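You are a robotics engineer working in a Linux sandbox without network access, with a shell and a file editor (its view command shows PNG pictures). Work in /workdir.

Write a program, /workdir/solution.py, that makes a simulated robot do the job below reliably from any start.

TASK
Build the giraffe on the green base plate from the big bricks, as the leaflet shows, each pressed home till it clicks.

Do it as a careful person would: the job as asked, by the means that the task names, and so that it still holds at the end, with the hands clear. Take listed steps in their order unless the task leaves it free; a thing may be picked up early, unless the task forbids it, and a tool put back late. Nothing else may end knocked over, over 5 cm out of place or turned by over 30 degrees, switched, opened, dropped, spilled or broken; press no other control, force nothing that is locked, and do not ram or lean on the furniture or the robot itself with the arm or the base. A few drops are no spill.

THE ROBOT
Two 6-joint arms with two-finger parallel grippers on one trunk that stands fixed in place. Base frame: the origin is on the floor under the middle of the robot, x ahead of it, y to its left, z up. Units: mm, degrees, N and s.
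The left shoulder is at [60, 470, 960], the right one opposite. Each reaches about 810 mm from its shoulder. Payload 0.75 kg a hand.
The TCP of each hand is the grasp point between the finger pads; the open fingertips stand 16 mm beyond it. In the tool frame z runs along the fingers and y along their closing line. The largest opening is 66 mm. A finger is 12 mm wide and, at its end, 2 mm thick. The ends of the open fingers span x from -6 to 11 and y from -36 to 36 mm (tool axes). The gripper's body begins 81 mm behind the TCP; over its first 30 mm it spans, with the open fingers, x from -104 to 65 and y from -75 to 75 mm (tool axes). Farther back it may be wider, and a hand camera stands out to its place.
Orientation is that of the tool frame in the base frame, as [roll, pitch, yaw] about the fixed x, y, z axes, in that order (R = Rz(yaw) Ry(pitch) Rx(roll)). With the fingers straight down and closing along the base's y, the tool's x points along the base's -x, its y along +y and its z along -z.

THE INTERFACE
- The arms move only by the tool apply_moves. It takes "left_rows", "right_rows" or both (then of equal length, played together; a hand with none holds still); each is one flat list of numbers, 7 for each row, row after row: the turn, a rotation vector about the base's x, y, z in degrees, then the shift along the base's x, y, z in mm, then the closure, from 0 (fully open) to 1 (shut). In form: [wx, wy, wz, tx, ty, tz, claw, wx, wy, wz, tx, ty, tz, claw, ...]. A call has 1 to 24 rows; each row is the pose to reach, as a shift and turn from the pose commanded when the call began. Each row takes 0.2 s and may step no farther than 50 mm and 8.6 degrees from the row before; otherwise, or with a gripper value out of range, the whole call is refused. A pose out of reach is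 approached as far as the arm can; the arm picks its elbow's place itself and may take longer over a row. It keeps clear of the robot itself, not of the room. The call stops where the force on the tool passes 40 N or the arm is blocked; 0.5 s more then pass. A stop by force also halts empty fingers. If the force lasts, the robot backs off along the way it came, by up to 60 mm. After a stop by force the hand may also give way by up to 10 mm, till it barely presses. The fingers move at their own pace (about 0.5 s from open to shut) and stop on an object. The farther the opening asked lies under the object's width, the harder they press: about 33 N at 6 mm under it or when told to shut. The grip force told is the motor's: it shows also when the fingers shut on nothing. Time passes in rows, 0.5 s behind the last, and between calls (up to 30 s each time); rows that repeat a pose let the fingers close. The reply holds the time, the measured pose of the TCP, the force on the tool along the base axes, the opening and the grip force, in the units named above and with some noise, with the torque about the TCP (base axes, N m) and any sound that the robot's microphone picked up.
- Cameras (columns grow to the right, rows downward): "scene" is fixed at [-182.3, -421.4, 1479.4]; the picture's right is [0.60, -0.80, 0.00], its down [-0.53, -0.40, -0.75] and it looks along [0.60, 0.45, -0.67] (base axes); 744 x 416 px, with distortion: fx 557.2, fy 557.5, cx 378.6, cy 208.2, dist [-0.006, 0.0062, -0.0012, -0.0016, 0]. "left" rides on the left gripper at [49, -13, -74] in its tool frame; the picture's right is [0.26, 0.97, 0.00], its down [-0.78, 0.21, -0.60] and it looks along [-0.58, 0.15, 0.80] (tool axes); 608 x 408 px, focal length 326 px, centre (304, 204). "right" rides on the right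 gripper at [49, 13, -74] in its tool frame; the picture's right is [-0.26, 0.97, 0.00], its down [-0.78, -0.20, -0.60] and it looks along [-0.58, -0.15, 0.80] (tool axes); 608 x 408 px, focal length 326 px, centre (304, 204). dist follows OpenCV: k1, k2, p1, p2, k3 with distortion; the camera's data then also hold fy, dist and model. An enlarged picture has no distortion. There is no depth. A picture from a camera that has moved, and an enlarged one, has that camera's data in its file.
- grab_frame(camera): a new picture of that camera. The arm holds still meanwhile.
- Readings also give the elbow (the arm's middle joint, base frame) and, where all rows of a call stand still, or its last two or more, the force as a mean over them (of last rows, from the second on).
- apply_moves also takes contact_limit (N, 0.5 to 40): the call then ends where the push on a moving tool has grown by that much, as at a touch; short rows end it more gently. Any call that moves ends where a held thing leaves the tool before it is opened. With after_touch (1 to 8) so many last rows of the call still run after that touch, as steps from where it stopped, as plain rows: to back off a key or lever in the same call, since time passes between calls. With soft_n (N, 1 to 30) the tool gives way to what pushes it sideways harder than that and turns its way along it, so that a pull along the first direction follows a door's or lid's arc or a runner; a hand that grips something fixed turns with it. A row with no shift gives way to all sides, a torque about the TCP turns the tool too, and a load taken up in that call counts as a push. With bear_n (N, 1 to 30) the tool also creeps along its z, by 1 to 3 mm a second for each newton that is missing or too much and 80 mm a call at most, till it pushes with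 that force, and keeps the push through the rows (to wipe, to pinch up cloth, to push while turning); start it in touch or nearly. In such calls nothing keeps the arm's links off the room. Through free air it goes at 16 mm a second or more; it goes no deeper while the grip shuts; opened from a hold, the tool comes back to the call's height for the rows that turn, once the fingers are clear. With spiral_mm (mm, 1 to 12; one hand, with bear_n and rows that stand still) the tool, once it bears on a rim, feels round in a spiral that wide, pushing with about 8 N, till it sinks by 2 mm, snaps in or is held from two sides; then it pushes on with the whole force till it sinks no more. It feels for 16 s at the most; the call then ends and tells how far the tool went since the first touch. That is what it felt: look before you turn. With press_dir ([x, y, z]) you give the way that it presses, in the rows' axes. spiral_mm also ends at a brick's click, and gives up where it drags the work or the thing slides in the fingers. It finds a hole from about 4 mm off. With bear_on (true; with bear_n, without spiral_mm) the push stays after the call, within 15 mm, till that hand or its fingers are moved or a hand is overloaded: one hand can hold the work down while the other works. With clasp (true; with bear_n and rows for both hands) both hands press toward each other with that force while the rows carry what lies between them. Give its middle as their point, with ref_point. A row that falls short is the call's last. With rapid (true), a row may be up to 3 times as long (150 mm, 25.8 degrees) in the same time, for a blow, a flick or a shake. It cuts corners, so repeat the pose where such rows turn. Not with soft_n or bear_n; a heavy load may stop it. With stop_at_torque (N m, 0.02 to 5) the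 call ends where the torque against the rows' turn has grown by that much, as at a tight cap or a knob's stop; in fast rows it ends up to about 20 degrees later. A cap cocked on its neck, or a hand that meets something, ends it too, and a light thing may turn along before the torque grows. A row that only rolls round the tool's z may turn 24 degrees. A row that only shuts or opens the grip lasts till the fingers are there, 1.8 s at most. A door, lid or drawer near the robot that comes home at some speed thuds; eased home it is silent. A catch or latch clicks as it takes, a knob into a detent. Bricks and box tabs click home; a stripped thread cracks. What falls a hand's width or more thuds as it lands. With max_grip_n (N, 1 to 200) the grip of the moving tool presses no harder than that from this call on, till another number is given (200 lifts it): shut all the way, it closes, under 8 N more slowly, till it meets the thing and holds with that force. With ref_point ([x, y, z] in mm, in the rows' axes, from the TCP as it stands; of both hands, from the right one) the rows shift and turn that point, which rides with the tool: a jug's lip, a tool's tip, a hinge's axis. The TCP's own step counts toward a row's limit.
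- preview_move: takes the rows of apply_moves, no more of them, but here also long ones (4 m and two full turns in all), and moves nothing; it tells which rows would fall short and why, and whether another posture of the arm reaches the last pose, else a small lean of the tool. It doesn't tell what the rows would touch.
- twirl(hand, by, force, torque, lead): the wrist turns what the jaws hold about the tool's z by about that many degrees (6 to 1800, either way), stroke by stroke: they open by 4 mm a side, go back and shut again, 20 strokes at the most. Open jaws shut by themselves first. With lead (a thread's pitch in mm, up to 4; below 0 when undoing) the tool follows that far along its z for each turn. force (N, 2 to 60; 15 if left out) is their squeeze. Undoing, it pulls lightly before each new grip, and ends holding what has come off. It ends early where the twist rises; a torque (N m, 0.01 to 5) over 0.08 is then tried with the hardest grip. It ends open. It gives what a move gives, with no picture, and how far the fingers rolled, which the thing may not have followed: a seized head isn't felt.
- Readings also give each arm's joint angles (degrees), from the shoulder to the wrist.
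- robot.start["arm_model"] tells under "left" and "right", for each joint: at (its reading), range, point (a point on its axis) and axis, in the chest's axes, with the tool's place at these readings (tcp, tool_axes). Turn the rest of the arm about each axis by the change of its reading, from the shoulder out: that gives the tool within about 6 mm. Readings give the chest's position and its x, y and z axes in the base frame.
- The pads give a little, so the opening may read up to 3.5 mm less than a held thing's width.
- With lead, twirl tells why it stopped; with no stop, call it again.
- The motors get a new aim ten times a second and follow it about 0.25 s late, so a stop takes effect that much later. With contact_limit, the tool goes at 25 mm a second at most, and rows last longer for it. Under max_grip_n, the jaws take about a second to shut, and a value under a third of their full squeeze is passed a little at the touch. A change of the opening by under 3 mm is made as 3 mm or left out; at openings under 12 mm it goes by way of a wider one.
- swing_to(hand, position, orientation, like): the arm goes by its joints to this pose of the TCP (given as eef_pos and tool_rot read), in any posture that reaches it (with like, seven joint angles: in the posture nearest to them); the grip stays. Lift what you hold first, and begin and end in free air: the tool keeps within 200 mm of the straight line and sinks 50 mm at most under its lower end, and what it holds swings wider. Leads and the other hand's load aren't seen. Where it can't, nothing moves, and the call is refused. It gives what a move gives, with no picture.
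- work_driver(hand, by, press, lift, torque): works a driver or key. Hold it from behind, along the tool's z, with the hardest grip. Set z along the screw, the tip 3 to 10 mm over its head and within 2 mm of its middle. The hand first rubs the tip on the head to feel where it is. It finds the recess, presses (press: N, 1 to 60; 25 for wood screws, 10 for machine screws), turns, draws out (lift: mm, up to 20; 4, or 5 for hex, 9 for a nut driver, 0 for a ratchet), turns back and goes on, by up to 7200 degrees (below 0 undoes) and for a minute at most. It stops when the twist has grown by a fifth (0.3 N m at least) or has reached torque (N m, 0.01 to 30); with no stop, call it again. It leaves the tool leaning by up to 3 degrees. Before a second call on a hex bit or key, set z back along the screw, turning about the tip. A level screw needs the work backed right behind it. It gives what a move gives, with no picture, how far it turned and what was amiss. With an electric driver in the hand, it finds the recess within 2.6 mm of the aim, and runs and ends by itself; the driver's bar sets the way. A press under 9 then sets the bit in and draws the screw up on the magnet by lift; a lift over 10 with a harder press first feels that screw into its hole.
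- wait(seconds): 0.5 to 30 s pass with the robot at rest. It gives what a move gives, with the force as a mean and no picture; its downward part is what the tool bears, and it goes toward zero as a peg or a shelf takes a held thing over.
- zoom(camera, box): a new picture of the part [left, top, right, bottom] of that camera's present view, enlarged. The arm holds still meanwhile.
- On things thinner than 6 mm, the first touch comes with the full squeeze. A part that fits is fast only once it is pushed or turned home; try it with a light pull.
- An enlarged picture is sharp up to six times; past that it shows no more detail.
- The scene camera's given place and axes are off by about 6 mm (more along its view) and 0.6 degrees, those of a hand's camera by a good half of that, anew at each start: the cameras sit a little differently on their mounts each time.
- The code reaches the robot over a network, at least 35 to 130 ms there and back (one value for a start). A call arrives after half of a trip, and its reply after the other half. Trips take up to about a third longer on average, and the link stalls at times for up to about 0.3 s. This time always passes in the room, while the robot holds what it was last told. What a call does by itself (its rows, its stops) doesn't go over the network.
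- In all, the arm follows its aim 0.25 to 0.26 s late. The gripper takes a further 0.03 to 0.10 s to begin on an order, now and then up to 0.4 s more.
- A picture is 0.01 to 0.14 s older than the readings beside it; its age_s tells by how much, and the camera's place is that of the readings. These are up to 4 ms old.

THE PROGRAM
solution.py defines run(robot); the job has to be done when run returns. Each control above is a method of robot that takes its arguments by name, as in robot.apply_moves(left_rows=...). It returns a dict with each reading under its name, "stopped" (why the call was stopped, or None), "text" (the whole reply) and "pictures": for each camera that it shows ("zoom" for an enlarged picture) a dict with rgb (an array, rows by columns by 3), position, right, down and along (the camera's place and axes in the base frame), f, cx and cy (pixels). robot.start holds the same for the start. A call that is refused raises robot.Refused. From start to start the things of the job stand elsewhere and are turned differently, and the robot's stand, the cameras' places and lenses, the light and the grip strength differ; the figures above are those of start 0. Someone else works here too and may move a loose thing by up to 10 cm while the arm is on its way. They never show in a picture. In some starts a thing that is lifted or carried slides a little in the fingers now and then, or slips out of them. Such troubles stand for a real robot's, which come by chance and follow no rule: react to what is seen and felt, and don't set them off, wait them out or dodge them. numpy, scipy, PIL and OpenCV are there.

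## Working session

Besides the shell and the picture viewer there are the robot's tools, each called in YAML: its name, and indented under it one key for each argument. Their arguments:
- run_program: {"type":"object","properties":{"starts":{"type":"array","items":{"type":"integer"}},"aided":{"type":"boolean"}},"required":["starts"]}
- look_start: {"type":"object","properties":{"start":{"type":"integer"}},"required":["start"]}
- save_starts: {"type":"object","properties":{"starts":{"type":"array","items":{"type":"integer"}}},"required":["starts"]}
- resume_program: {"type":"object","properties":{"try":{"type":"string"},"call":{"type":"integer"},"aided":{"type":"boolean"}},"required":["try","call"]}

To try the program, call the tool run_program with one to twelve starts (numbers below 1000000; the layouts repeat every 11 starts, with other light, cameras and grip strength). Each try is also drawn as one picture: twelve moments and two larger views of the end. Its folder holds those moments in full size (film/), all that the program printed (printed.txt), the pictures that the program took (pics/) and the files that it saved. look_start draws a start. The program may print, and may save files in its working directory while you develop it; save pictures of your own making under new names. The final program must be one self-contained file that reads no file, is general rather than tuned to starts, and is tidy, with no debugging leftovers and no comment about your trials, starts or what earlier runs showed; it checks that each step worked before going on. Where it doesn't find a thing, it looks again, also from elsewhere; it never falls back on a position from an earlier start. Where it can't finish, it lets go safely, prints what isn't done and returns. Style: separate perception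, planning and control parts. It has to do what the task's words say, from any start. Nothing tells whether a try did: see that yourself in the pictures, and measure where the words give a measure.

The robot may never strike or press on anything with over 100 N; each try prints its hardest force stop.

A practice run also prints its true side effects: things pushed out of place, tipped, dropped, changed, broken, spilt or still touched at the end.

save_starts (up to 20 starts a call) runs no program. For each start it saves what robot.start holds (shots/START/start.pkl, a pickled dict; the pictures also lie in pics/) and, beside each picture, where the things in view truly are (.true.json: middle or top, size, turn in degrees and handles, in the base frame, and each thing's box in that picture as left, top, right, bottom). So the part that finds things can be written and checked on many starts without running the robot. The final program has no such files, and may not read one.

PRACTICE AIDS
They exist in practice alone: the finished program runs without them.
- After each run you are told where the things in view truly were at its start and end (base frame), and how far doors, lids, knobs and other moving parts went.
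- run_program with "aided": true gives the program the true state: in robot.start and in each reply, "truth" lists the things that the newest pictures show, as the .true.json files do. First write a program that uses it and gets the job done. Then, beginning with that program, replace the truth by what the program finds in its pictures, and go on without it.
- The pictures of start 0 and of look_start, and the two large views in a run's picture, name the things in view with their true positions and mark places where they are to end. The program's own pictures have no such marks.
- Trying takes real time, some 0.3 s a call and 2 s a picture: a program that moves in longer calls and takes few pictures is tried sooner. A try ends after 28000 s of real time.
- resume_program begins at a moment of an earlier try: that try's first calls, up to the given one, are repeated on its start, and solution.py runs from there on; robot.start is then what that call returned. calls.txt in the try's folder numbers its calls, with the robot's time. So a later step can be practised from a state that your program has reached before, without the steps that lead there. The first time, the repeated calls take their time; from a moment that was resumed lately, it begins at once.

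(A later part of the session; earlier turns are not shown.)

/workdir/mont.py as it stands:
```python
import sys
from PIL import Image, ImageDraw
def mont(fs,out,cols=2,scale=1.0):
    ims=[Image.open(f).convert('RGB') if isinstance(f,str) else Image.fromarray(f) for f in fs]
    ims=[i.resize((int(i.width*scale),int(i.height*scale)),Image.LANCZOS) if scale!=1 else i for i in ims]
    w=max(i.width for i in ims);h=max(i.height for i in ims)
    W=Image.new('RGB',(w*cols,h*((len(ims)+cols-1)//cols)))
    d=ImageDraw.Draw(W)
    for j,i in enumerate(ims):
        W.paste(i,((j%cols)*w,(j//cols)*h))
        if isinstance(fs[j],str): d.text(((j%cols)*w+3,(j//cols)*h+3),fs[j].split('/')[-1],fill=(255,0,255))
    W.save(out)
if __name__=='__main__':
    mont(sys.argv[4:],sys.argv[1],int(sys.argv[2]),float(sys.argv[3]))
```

```bash
cd /workdir; cut -c1-220 runs/005_start9/printed.txt | head -42; python3 -c "
import pickle
L=pickle.load(open('runs/005_start9/log.pkl','rb'))
for i,(n,k,r) in enumerate(L):
    if n=='apply_moves' and i>38:
        ex=[l for l in r['text'].split('\n') if not any(l.startswith(p) for p in ['t:','left_','right_','chest','right joints','left joints'])]
        print(i,r['left_eef_pos'],r['right_eef_pos'],r['right_joint angles'],ex)
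" | cut -c1-400
```

```text
right cmd [ -38.  -104.7  -36.9] [ 0.7 -0.9 -0.2] got [ -38.1 -102.2  -34.3] [ 0.8 -0.7 -0.4] at [ 299.9 -347.5 1022.6] F [1.9, 1.8, 2.1] t 1.4 None
left cmd [ 109.7  -77.9 -174.2] [-0.9 -0.6  0. ] got [ 104.8  -75.6 -176.7] [-0.5 -0.2 -0.2] at [442.1  30.3 807.5] F [-6.7, 6.9, 0.1] t 3.6 None
left cmd [-25.1  -2.3  72.5] [-0.4 -0.4  0.2] got [-17.9  -1.8  57.4] [0.2 0.2 0.3] at [424.2  28.5 864.9] F [3.3, -2.4, -1.7] t 4.8 None
left cmd [ 25.1  -6.9 -54.9] [-0.4 -0.8 39.9] got [ 17.1 -10.4 -39. ] [-0.1 -2.4 39.3] at [441.3  18.1 825.9] F [-6.1, 7.1, -0.6] t 6.5 None
left cmd [-14.9 -15.8  54.1] [-0.8  1.4  0.6] got [ -9.9 -13.4  51.3] [-0.9  0.8  1. ] at [431.4   4.7 877.2] F [-3.7, 4.8, 0.0] t 7.6 None
left cmd [ 23.9  13.5 -67.2] [-0.1  0.6 39.6] got [ 19.5  12.4 -64.1] [ 0.8  0.5 39.2] at [450.9  17.1 813.1] F [-4.9, 6.3, 0.7] t 9.3 None
left cmd [ -0.8 -28.5  66.9] [-0.8 -0.2  0.4] got [ 2.5 -2.5  7.3] [-0.4 -0.4  0.4] at [453.4  14.6 820.4] F [2.2, -3.0, -0.5] t 10.2 None
left cmd [ -4.1  19.8 -10.4] [   0.     0.7 -120. ] got [-10.1  20.6 -19.5] [  -2.5    4.4 -119.6] at [443.3  35.2 800.9] F [-0.9, -0.5, -1.8] t 14.0 None
left cmd [-16.9  18.5  79.1] [-1.6 -3.3 -0.3] got [-7.9 15.9 80.1] [-1.8 -3.4 -0.2] at [435.4  51.1 881. ] F [5.6, -7.3, -0.5] t 15.2 None
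left cmd [ 19.9 -13.3 -71. ] [  0.2   0.  -40.1] got [ 12.  -11.3 -59. ] [ -1.1   0.7 -40. ] at [447.4  39.8 822. ] F [-6.4, 7.0, 0.2] t 17.1 None
left cmd [ 2.7 27.6 58. ] [ 1.  -1.  -0.1] got [ 4.9 23.3 46.9] [ 0.9 -0.5 -0.3] at [452.3  63.1 868.9] F [6.7, -6.0, -0.3] t 18.4 None
left cmd [ -9.3 189.9 -68.9] [  0.6  -0.3 112.2] got [-11.5 190.7 -60.2] [  3.6  -2.7 111.5] at [440.8 253.8 808.7] F [4.5, -2.5, -1.5] t 22.0 None
left cmd [ 2.2 -0.8 -8.7] [-3.1 -0.9  0.7] got [ 3.  -0.4 -6.7] [-2.7 -1.1  1.3] at [443.8 253.4 802. ] F [3.9, -2.3, -1.7] t 22.8 None
left cmd [-113.8 -140.4   -2. ] [-0.3  0.2 -7.6] got [-110.2 -133.8    4. ] [-0.7 -0.2 -7.5] at [333.6 119.6 806. ] F [-3.2, 3.6, 1.0] t 24.9 None
left cmd [-3.6 -6.6 -6. ] [ 0.4  0.3 -0.1] got [-3.8 -5.9 -6. ] [0.3 0.1 0.1] at [329.8 113.7 800. ] F [-3.9, 3.8, 1.9] t 25.7 None
left cmd [209.2  71.3   0. ] [0.1 0.2 3.8] got [204.5  66.4  -5.3] [0.2 0.4 3.9] at [534.3 180.1 794.7] F [-5.8, 3.4, 0.5] t 28.3 None
left cmd [4.7 4.9 5.3] [-0.1 -0.3 -0.1] got [5.5 2.5 4.9] [ 0.  -0.  -0.3] at [539.8 182.6 799.6] F [-7.0, 3.9, 0.8] t 29.1 None
left cmd [-284.8  -79.6    0.4] [ -0.1  -0.3 -11.8] got [-279.   -74.1   -1.1] [  0.2  -0.5 -11.8] at [260.8 108.5 798.5] F [2.5, -4.7, -2.4] t 31.8 None
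left cmd [-5.8 -5.5  1.5] [-0.3  0.2 -0. ] got [-7.1 -2.6  0.2] [0.3 0.1 0.1] at [253.7 105.9 798.7] F [-0.7, 0.0, -1.7] t 32.6 None
left cmd [108.3  87.1   1.3] [-0.6  0.1  9.9] got [103.7  83.2   2.1] [-1.3  0.6  9.7] at [357.4 189.1 800.8] F [0.2, -1.1, -2.1] t 34.3 None
left cmd [ 4.6  3.9 -0.8] [ 0.8 -0.4  0.2] got [2.1 3.3 0.7] [ 0.8 -0.3 -0.2] at [359.5 192.4 801.5] F [-2.6, 1.6, -0.3] t 35.1 None
left cmd [  0.   0. 150.] [0. 0. 0.] got [  5.2  -1.7 145.4] [0.4 0.3 0.3] at [364.7 190.7 946.9] F [-0.5, -0.1, -2.3] t 36.9 None
left cmd [-64.7 159.3  73.1] [ -0.5  -0.3 -26.9] got [-60.  154.4  83.7] [ -2.3  -1.  -26.7] at [ 304.7  345.1 1030.6] F [2.5, -1.5, 0.9] t 38.9 None
right cmd [ 149.2  377.3 -211.5] [-0.1 -0.2  0.2] got [ 143.1  351.4 -181.7] [ 1.3 -1.7  0.4] at [440.9   2.1 839.8] F [-9.6, -12.5, 5.5] t 42.7 None
right cmd [-23.9  25.9  40.2] [-1.4  1.5 -0.2] got [-4.1  3.9  3.9] [ 0.1 -0.1  0. ] at [436.8   6.  843.7] F [-2.6, -4.3, 3.1] t 43.5 None
right cmd [ 12.5  15.6 -33.7] [-2.   1.  39.8] got [-0.2 -0.1 -0.1] [-0.1 -0.1  3.3] at [436.6   5.9 843.6] F [-8.4, -11.7, 5.3] t 44.5 None
right cmd [-10.2  -3.6  36.4] [-2.   1.1 36.5] got [-8.8 -5.1  7.5] [-2.4  1.3 25.7] at [4.278e+02 8.000e-01 8.511e+02] F [-0.8, -1.3, 2.4] t 46.0 None
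right cmd [ 27.5  17.4 -41.1] [ 0.5  0.3 50.8] got [ 0.   1.5 -2.6] [0.4 0.1 8.7] at [427.8   2.3 848.5] F [-2.0, -2.0, 3.3] t 47.1 None
right cmd [ 22.3 -13.7  31.5] [ 0.1  0.  42.1] got [ 3.  -5.8 -5.3] [-0.7  0.6 10.7] at [430.8  -3.5 843.2] F [-2.7, -4.3, 0.2] t 48.1 None
right cmd [ 18.5  37.9 -33.2] [  0.3  -1.1 -88.6] got [ 2.1  2.3 -0.6] [ 0.4 -0.6 -7. ] at [432.9  -1.2 842.6] F [0.0, -0.2, 0.9] t 49.3 None
right cmd [-6.5 54.9 37.4] [  0.3  -0.3 -81.6] got [-0.1 -0.7 -3.7] [-0.3  0.  -4. ] at [432.8  -1.9 838.9] F [-0.5, 1.4, -0.9] t 50.2 None
right cmd [ 22.5  39.7 -28.9] [   0.3   -0.8 -117.6] got [ 1.2  1.1 -2.1] [ 0.2 -0.3 -7.7] at [ 4.340e+02 -8.000e-01  8.368e+02] F [0.2, -0.7, -0.3] t 51.2 None
right cmd [16.1 68.2 43.2] [   0.5   -0.4 -109.9] got [-0.3  0.2 -0.1] [-0.   0.  -4.1] at [ 4.337e+02 -6.000e-01  8.367e+02] F [0.1, -0.2, -0.8] t 52.1 None
right cmd [-109.7  -44.4  -36.7] [  0.5   0.  -24.8] got [-111.2  -45.1  -38. ] [ -0.5  -0.6 -24.4] at [322.5 -45.7 798.7] F [4.1, 5.0, -2.1] t 53.9 None
right cmd [1.5 0.7 1.3] [ 1.1  0.4 -0.4] got [-1.9  1.7  0.7] [ 0.9  0.2 -0.8] at [320.6 -44.  799.4] F [3.1, 4.8, -1.9] t 54.7 None
right cmd [164.4 -58.    0.6] [  0.2   0.2 -21.6] got [164.8 -57.2   8.5] [  0.6  -0.3 -21.5] at [ 485.4 -101.2  807.9] F [-6.9, -5.5, 0.2] t 56.6 None
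right cmd [-0.4 -0.8 -7.9] [-0.2  0.5 -0.1] got [ 0.3  0.4 -5.8] [-0.1  0.1 -0.2] at [ 485.7 -100.8  802.1] F [-3.5, -3.7, 0.6] t 57.4 None
right cmd [-52.7   5.8  -2.1] [-0.2  0.4 21.1] got [-52.3   2.9 -12.3] [-0.2  1.4 20.4] at [433.4 -97.9 789.8] F [5.6, 4.7, -1.1] t 58.8 None
right cmd [-0.4  2.9 10.2] [ 0.2 -1.   0.7] got [-2.1  0.4  6. ] [-0.4 -0.2  0.6] at [431.3 -97.5 795.8] F [2.2, 1.3, -1.8] t 59.5 None
right cmd [142.7  43.5   4.2] [  0.4  -0.9 -30.9] got [87.  31.9 35.7] [  2.4  -3.5 -16.9] at [518.3 -65.6 831.5] F [-12.3, -11.6, 4.8] t 60.9 None
right cmd [ 55.7  11.6 -31.5] [ -1.2   3.  -14. ] got [0.4 0.1 6.1] [ 0.2 -0.2  0. ] at [518.7 -65.5 837.6] F [-12.7, -12.1, 6.0] t 61.7 None
right cmd [-127.7  -92.5  -37.6] [-2.8  2.2 43.9] got [-130.8  -98.7  -68.9] [-4.   4.2 42.4] at [ 387.9 -164.2  768.7] F [3.0, 2.9, -3.4] t 63.7 None
39 [359.5, 192.4, 801.5] [298.0, -349.1, 1021.2] [26.7, -16.7, 0.0, 115.0, 0.2, 81.8, 26.9] []
42 [364.7, 190.7, 946.9] [298.0, -349.1, 1021.2] [26.7, -16.7, 0.0, 115.1, 0.2, 81.8, 26.9] []
43 [304.7, 345.1, 1030.6] [297.8, -349.3, 1021.5] [26.7, -16.7, 0.0, 115.1, 0.2, 81.8, 26.9] []
44 [303.6, 345.7, 1030.7] [440.9, 2.1, 839.8] [51.2, 68.0, 0.0, 17.7, -0.3, 92.3, 50.9] ['right hand out of reach, approached as far as the arm can: row 16 (row 16: joint 2 at its end (1 is at the shoulder); short by 29.0 mm and 0.0 degrees)']
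46 [303.6, 345.8, 1030.7] [436.8, 6.0, 843.7] [51.7, 68.1, 0.0, 16.8, -0.3, 92.9, 51.5] ['right hand out of reach, approached as far as the arm can: row 1 (row 1: joint 2 at its end (1 is at the shoulder); short by 18.0 mm and 1.0 degrees)']
48 [303.5, 345.9, 1030.6] [436.6, 5.9, 843.6] [51.7, 68.0, 0.0, 17.0, -0.3, 92.9, 48.2] ['right hand out of reach, approached as far as the arm can: row 1 (row 1: joint 2 at its end (1 is at the shoulder); short by 5.0 mm and 4.0 degrees)']
50 [303.4, 346.0, 1030.6] [427.8, 0.8, 851.1] [52.1, 69.2, 0.0, 13.1, -0.4, 98.1, 22.9] ['right hand out of reach, approached as far as the arm can: row 4 (row 4: joint 2 at its end (1 is at the shoulder); short by 4.0 mm and 4.0 degrees)']
52 [303.3, 346.0, 1030.5] [427.8, 2.3, 848.5] [52.1, 69.2, 0.0, 13.7, -0.1, 97.3, 14.2] ['right hand out of reach, approached as far as the arm can: row 2 (row 2: joint 2 at its end (1 is at the shoulder); short by 7.0 mm and 6.0 degrees)']
54 [303.2, 346.1, 1030.5] [430.8, -3.5, 843.2] [51.6, 68.0, 0.0, 17.1, -0.1, 95.9, 2.9] ['right hand out of reach, approached as far as the arm can: row 2 (row 2: joint 2 at its end (1 is at the shoulder); short by 4.0 mm and 4.0 degrees)']
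56 [303.2, 346.2, 1030.5] [432.9, -1.2, 842.6] [51.6, 70.7, 0.0, 11.7, -0.2, 98.0, 9.9] ['right hand out of reach, approached as far as the arm can: row 2 (row 2: joint 2 at its end (1 is at the shoulder); short by 6.0 mm and 7.0 degrees)']
58 [303.1, 346.2, 1030.4] [432.8, -1.9, 838.9] [51.6, 71.1, 0.0, 11.7, -0.3, 97.9, 13.8] ['right hand out of reach, approached as far as the arm can: row 1 (row 1: joint 2 at its end (1 is at the shoulder); short by 4.0 mm and 4.0 degrees)']
60 [303.1, 346.4, 1030.6] [434.0, -0.8, 836.8] [51.6, 71.4, 0.0, 11.5, -0.4, 97.4, 21.6] ['right hand out of reach, approached as far as the arm can: row 2 (row 2: joint 2 at its end (1 is at the shoulder); short by 5.0 mm and 8.0 degrees)']
62 [303.0, 346.4, 1030.6] [433.7, -0.6, 836.7] [51.6, 71.2, 0.0, 11.9, -0.4, 97.2, 25.8] ['right hand out of reach, approached as far as the arm can: row 1 (row 1: joint 2 at its end (1 is at the shoulder); short by 5.0 mm and 4.0 degrees)']
64 [303.0, 346.5, 1030.6] [322.5, -45.7, 798.7] [58.6, 40.9, 0.0, 79.0, -1.0, 60.8, 57.7] []
65 [302.9, 346.5, 1030.6] [320.6, -44.0, 799.4] [58.6, 40.5, 0.0, 79.6, -0.2, 60.0, 58.1] []
68 [302.9, 346.6, 1030.6] [485.4, -101.2, 807.9] [41.0, 52.5, 0.0, 54.5, -0.2, 72.5, 61.9] []
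69 [302.8, 346.7, 1030.6] [485.7, -100.8, 802.1] [41.0, 53.2, 0.0, 54.2, -0.1, 72.2, 62.1] []
72 [302.8, 346.7, 1030.6] [433.4, -97.9, 789.8] [44.7, 47.1, 0.0, 68.8, 0.7, 65.0, 45.1] []
73 [302.8, 346.7, 1030.6] [431.3, -97.5, 795.8] [45.0, 46.4, 0.0, 69.0, 0.2, 65.7, 45.0] []
76 [302.7, 346.8, 1030.6] [518.3, -65.6, 831.5] [41.7, 68.3, 0.0, 18.8, -0.7, 89.8, 58.5] ['right hand out of reach, approached as far as the arm can: row 3 (row 3: joint 2 at its end (1 is at the shoulder); short by 4.0 mm and 1.0 degrees)']
77 [302.7, 346.8, 1030.6] [518.7, -65.5, 837.6] [41.7, 67.9, 0.0, 18.4, -0.7, 90.3, 58.5] ['right hand out of reach, approached as far as the arm can: row 1 (row 1: joint 2 at its end (1 is at the shoulder); short by 21.0 mm and 5.0 degrees)']
80 [302.7, 346.9, 1030.6] [387.9, -164.2, 768.7] [43.2, 37.1, 0.0, 93.4, -0.5, 51.8, 18.0] []
81 [302.7, 346.9, 1030.6] [390.5, -159.4, 798.3] [43.2, 33.3, 0.0, 93.6, 0.0, 53.4, 15.5] []
84 [302.6, 346.9, 1030.6] [554.3, -125.6, 814.2] [35.5, 68.3, 0.0, 22.0, -1.8, 89.2, 74.5] ['right hand out of reach, approached as far as the arm can: row 9 (row 9: joint 2 at its end (1 is at the shoulder); short by 8.0 mm and 3.0 degrees)']
85 [302.6, 346.9, 1030.6] [561.4, -126.5, 828.7] [34.7, 68.1, 0.0, 19.7, -0.8, 90.1, 75.9] ['right hand out of reach, approached as far as the arm can: row 1 (row 1: joint 2 at its end (1 is at the shoulder); short by 10.0 mm and 2.0 degrees)']
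88 [302.6, 346.9, 1030.6] [557.9, -129.1, 844.1] [34.7, 70.5, 0.0, 12.0, -0.7, 96.6, 75.8] ['right hand out of reach, approached as far as the arm can: row 2 (row 2: joint 2 at its end (1 is at the shoulder); short by 29.0 mm and 0.0 degrees)']
```

View /workdir/runs/005_start9/film.png

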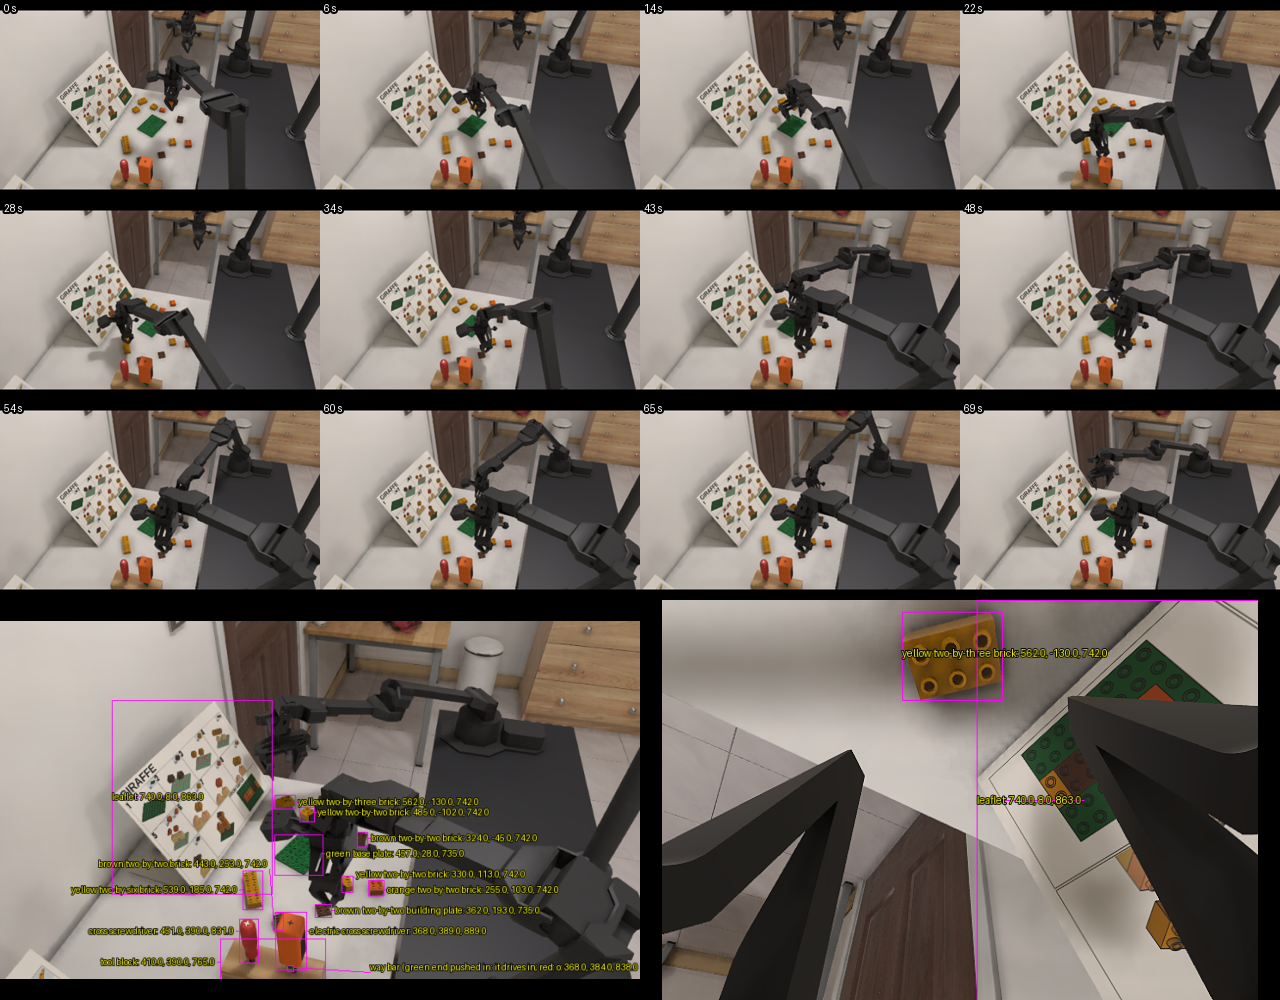

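```bash
cd /workdir; python3 -c "
import json,pickle,numpy as np
d=pickle.load(open('shots/0/start.pkl','rb'))
for h in ['left','right']:
    m=d['arm_model'][h]; P=np.array(m['point']); print(np.linalg.norm(np.diff(np.vstack([P,m['tcp']]),axis=0),axis=1))
S={'L':np.array([60,470]),'R':np.array([60,-470])}
for i in range(11):
    T=json.load(open(f'shots/{i}/pics/000_scene.true.json'))['things']
    pl=T[0]; c=np.array(pl['centre'][:2]); a=np.radians(pl['yaw']); u=np.array([np.cos(a),np.sin(a)])
    s=f'{i:2d} plate '
    for k,v in S.items():
        rad=np.degrees(np.arctan2(*(c-v)[::-1]))
        s+=f'{k} {np.linalg.norm(c-v):.0f} ({np.linalg.norm(c+32*u-v):.0f},{np.linalg.norm(c-32*u-v):.0f}) rel {(pl[\"yaw\"]-rad+90)%180-90:4.0f} '
    print(s)
    s='     '
    for t in T[1:12]:
        c=np.array(t['centre'][:2]); dl,dr=[np.linalg.norm(c-v) for v in S.values()]
        rad=np.degrees(np.arctan2(*(c-S['L' if dl<dr else 'R'])[::-1]))
        n=t['name'].split(); nm=n[0][0]+n[1].split('-')[-1][:3]+('S' if 'sloped' in n else 'P' if 'plate' in n else '')
        s+=f'{nm}:{dl:.0f}/{dr:.0f}@{(t[\"yaw\"]-rad+180)%360-180:.0f} '
    print(s)
    print('     ',[(t['name'],t['centre'],t['size'],t['yaw'],t['tilt']) for c in ['scene','left','right'] for t in json.load(open(f'shots/{i}/pics/000_{c}.true.json'))['things'] if t['name'] in('leaflet','tool block')][:2])
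"; python3 -c "
import pickle
L=pickle.load(open('/workdir/runs/005_start9/log.pkl','rb'))
seen={}
for n,k,r in L:
    for t in r.get('truth',[]): seen[t['name']]=t
for t in seen.values():
    if 'brick' not in t['name']: print(t)
"
```

```text
[ 48.           0.         305.87059355 200.04332031 100.0214477
 104.73132292  95.02594383]
[ 48.1          0.         305.87245708 199.91563221 100.02224753
 104.72144002  95.01962955]
 0 plate L 520 (502,539) rel   55 R 527 (519,538) rel  -73 
     btwo:404/815@-24 btwo:636/561@-164 ytwo:685/620@55 ytwo:428/626@-65 ysix:495/852@102 otwoS:616/431@-126 otwo:474/714@-23 ytwo:795/510@22 otwo:688/392@19 ythr:567/616@-116 btwoP:282/760@128 
      []
 1 plate L 465 (465,467) rel  -88 R 587 (613,561) rel  -34 
     btwo:533/740@-20 btwo:687/423@-139 ytwo:705/541@35 ytwo:428/764@-62 ysix:463/815@114 otwoS:598/611@-18 otwo:485/703@-58 ytwo:802/509@79 otwo:751/582@39 ythr:689/635@65 btwoP:389/820@85 
      []
 2 plate L 506 (474,538) rel   -7 R 668 (681,656) rel   67 
     btwo:413/904@-71 btwo:592/554@-105 ytwo:716/652@71 ytwo:605/786@-54 ysix:523/894@139 otwoS:655/519@-130 otwo:379/779@-34 ytwo:777/624@31 otwo:709/493@33 ythr:655/679@89 btwoP:460/816@149 
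      []
 3 plate L 568 (549,588) rel  -53 R 620 (650,591) rel   23 
     btwo:442/866@-46 btwo:553/518@-149 ytwo:748/626@61 ytwo:595/773@-53 ysix:527/858@104 otwoS:615/467@-146 otwo:466/707@-67 ytwo:810/616@87 otwo:780/511@77 ythr:651/709@-41 btwoP:487/799@152 
      [('tool block', [460.0, 390.0, 765.0], [190.0, 70.0, 70.0], 0.0, 0), ('tool block', [460.0, 390.0, 765.0], [190.0, 70.0, 70.0], 0.0, 0)]
 4 plate L 520 (546,495) rel  -37 R 698 (675,721) rel   43 
     btwo:470/931@-98 btwo:492/581@-51 ytwo:682/670@36 ytwo:396/770@-35 ysix:554/865@128 otwoS:644/573@-120 otwo:498/812@-69 ytwo:731/577@44 otwo:647/725@149 ythr:392/661@59 btwoP:290/793@141 
      []
 5 plate L 688 (719,656) rel    5 R 629 (632,628) rel  -86 
     btwo:528/845@-25 btwo:621/524@-109 ytwo:801/590@66 ytwo:575/716@-19 ysix:619/790@130 otwoS:781/532@-131 otwo:549/561@4 ytwo:874/546@63 otwo:739/493@43 ythr:733/404@36 btwoP:479/743@149 
      []
 6 plate L 437 (414,461) rel   43 R 750 (734,768) rel  -58 
     btwo:305/823@-50 btwo:625/700@-42 ytwo:534/698@126 ytwo:592/847@-61 ysix:504/850@108 otwoS:592/623@-76 otwo:343/724@-36 ytwo:646/506@68 otwo:695/648@31 ythr:472/658@47 btwoP:461/942@112 
      []
 7 plate L 565 (558,574) rel  -75 R 671 (703,640) rel    6 
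     btwo:428/887@-71 btwo:628/488@-140 ytwo:710/637@48 ytwo:489/810@-79 ysix:535/870@112 otwoS:648/551@-168 otwo:359/718@-55 ytwo:753/594@40 otwo:548/558@166 ythr:421/649@26 btwoP:325/830@112 
      []
 8 plate L 500 (532,468) rel    9 R 738 (740,738) rel  -88 
     btwo:400/949@-77 btwo:526/602@-47 ytwo:690/779@105 ytwo:433/852@-65 ysix:495/941@71 otwoS:623/790@-62 otwo:339/787@-29 ytwo:702/619@30 otwo:694/544@38 ythr:777/719@126 btwoP:324/923@118 
      []
 9 plate L 594 (609,580) rel  -63 R 637 (606,667) rel   18 
     btwo:440/818@-28 btwo:579/500@-147 ytwo:713/562@28 ytwo:448/642@-12 ysix:557/811@150 otwoS:677/529@-135 otwo:416/605@-11 ytwo:734/661@20 otwo:710/455@74 ythr:782/606@13 btwoP:410/729@160 
      []
10 plate L 581 (602,562) rel   52 R 628 (649,608) rel  -50 
     btwo:366/683@-6 btwo:575/476@-156 ytwo:704/603@48 ytwo:488/738@-39 ysix:544/815@102 otwoS:663/528@-124 otwo:417/697@-23 ytwo:789/506@47 otwo:664/445@75 ythr:670/380@120 btwoP:400/830@108 
      [('tool block', [410.0, 390.0, 765.0], [190.0, 70.0, 70.0], 0.0, 0), ('tool block', [410.0, 390.0, 765.0], [190.0, 70.0, 70.0], 0.0, 0)]
{'name': 'green base plate', 'centre': [457.0, 28.0, 735.0], 'size': [128.0, 96.0, 11.0], 'yaw': -111.0, 'tilt': 0, 'foot_top_z': [730.0, 741.0]}
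{'name': 'brown two-by-two building plate', 'centre': [362.0, 193.0, 735.0], 'size': [32.0, 32.0, 11.0], 'yaw': 117.0, 'tilt': 0, 'foot_top_z': [730.0, 741.0]}
{'name': 'electric cross screwdriver', 'centre': [368.0, 389.0, 889.0], 'size': [42.0, 42.0, 134.0], 'yaw': 0.0, 'tilt': 0, 'foot_top_z': [822.0, 956.0]}
{'name': 'way bar (green end pushed in: it drives in; red: o', 'centre': [368.0, 384.0, 838.0], 'moves': 'slides', 'axis': [0.0, -1.0, -0.01], 'now': 5.0, 'shut_open': [-5.0, 5.0]}
{'name': 'cross screwdriver', 'centre': [451.0, 390.0, 831.0], 'size': [32.0, 28.0, 190.0], 'yaw': 0.0, 'tilt': 1, 'foot_top_z': [736.0, 926.0]}
{'name': 'electric cross screwdriver shaft', 'centre': [367.0, 390.0, 785.0], 'moves': 'turns', 'axis': [0.0, -0.01, 1.0], 'pivot': [367.0, 390.0, 736.0], 'now': -0.0, 'shut_open': [0.0, 360.0]}
{'name': 'leaflet', 'centre': [740.0, 8.0, 863.0], 'size': [420.0, 193.0, 265.0], 'yaw': -95.0, 'tilt': 0, 'foot_top_z': [730.0, 995.0]}
{'name': 'tool block', 'centre': [410.0, 390.0, 765.0], 'size': [190.0, 70.0, 70.0], 'yaw': 0.0, 'tilt': 0, 'foot_top_z': [730.0, 800.0]}
```

```bash
cd /workdir; ls runs/005_start9/pics | grep zoom.png | tr '\n' ' '; cd runs/005_start9/pics; python3 /workdir/mont.py /workdir/pics/a.png 3 0.8 $(ls *zoom.png)
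```

```text
028_zoom.png 032_zoom.png 037_zoom.png 041_zoom.png 046_zoom.png 075_zoom.png 079_zoom.png 084_zoom.png 088_zoom.png 093_zoom.png 097_zoom.png 
```

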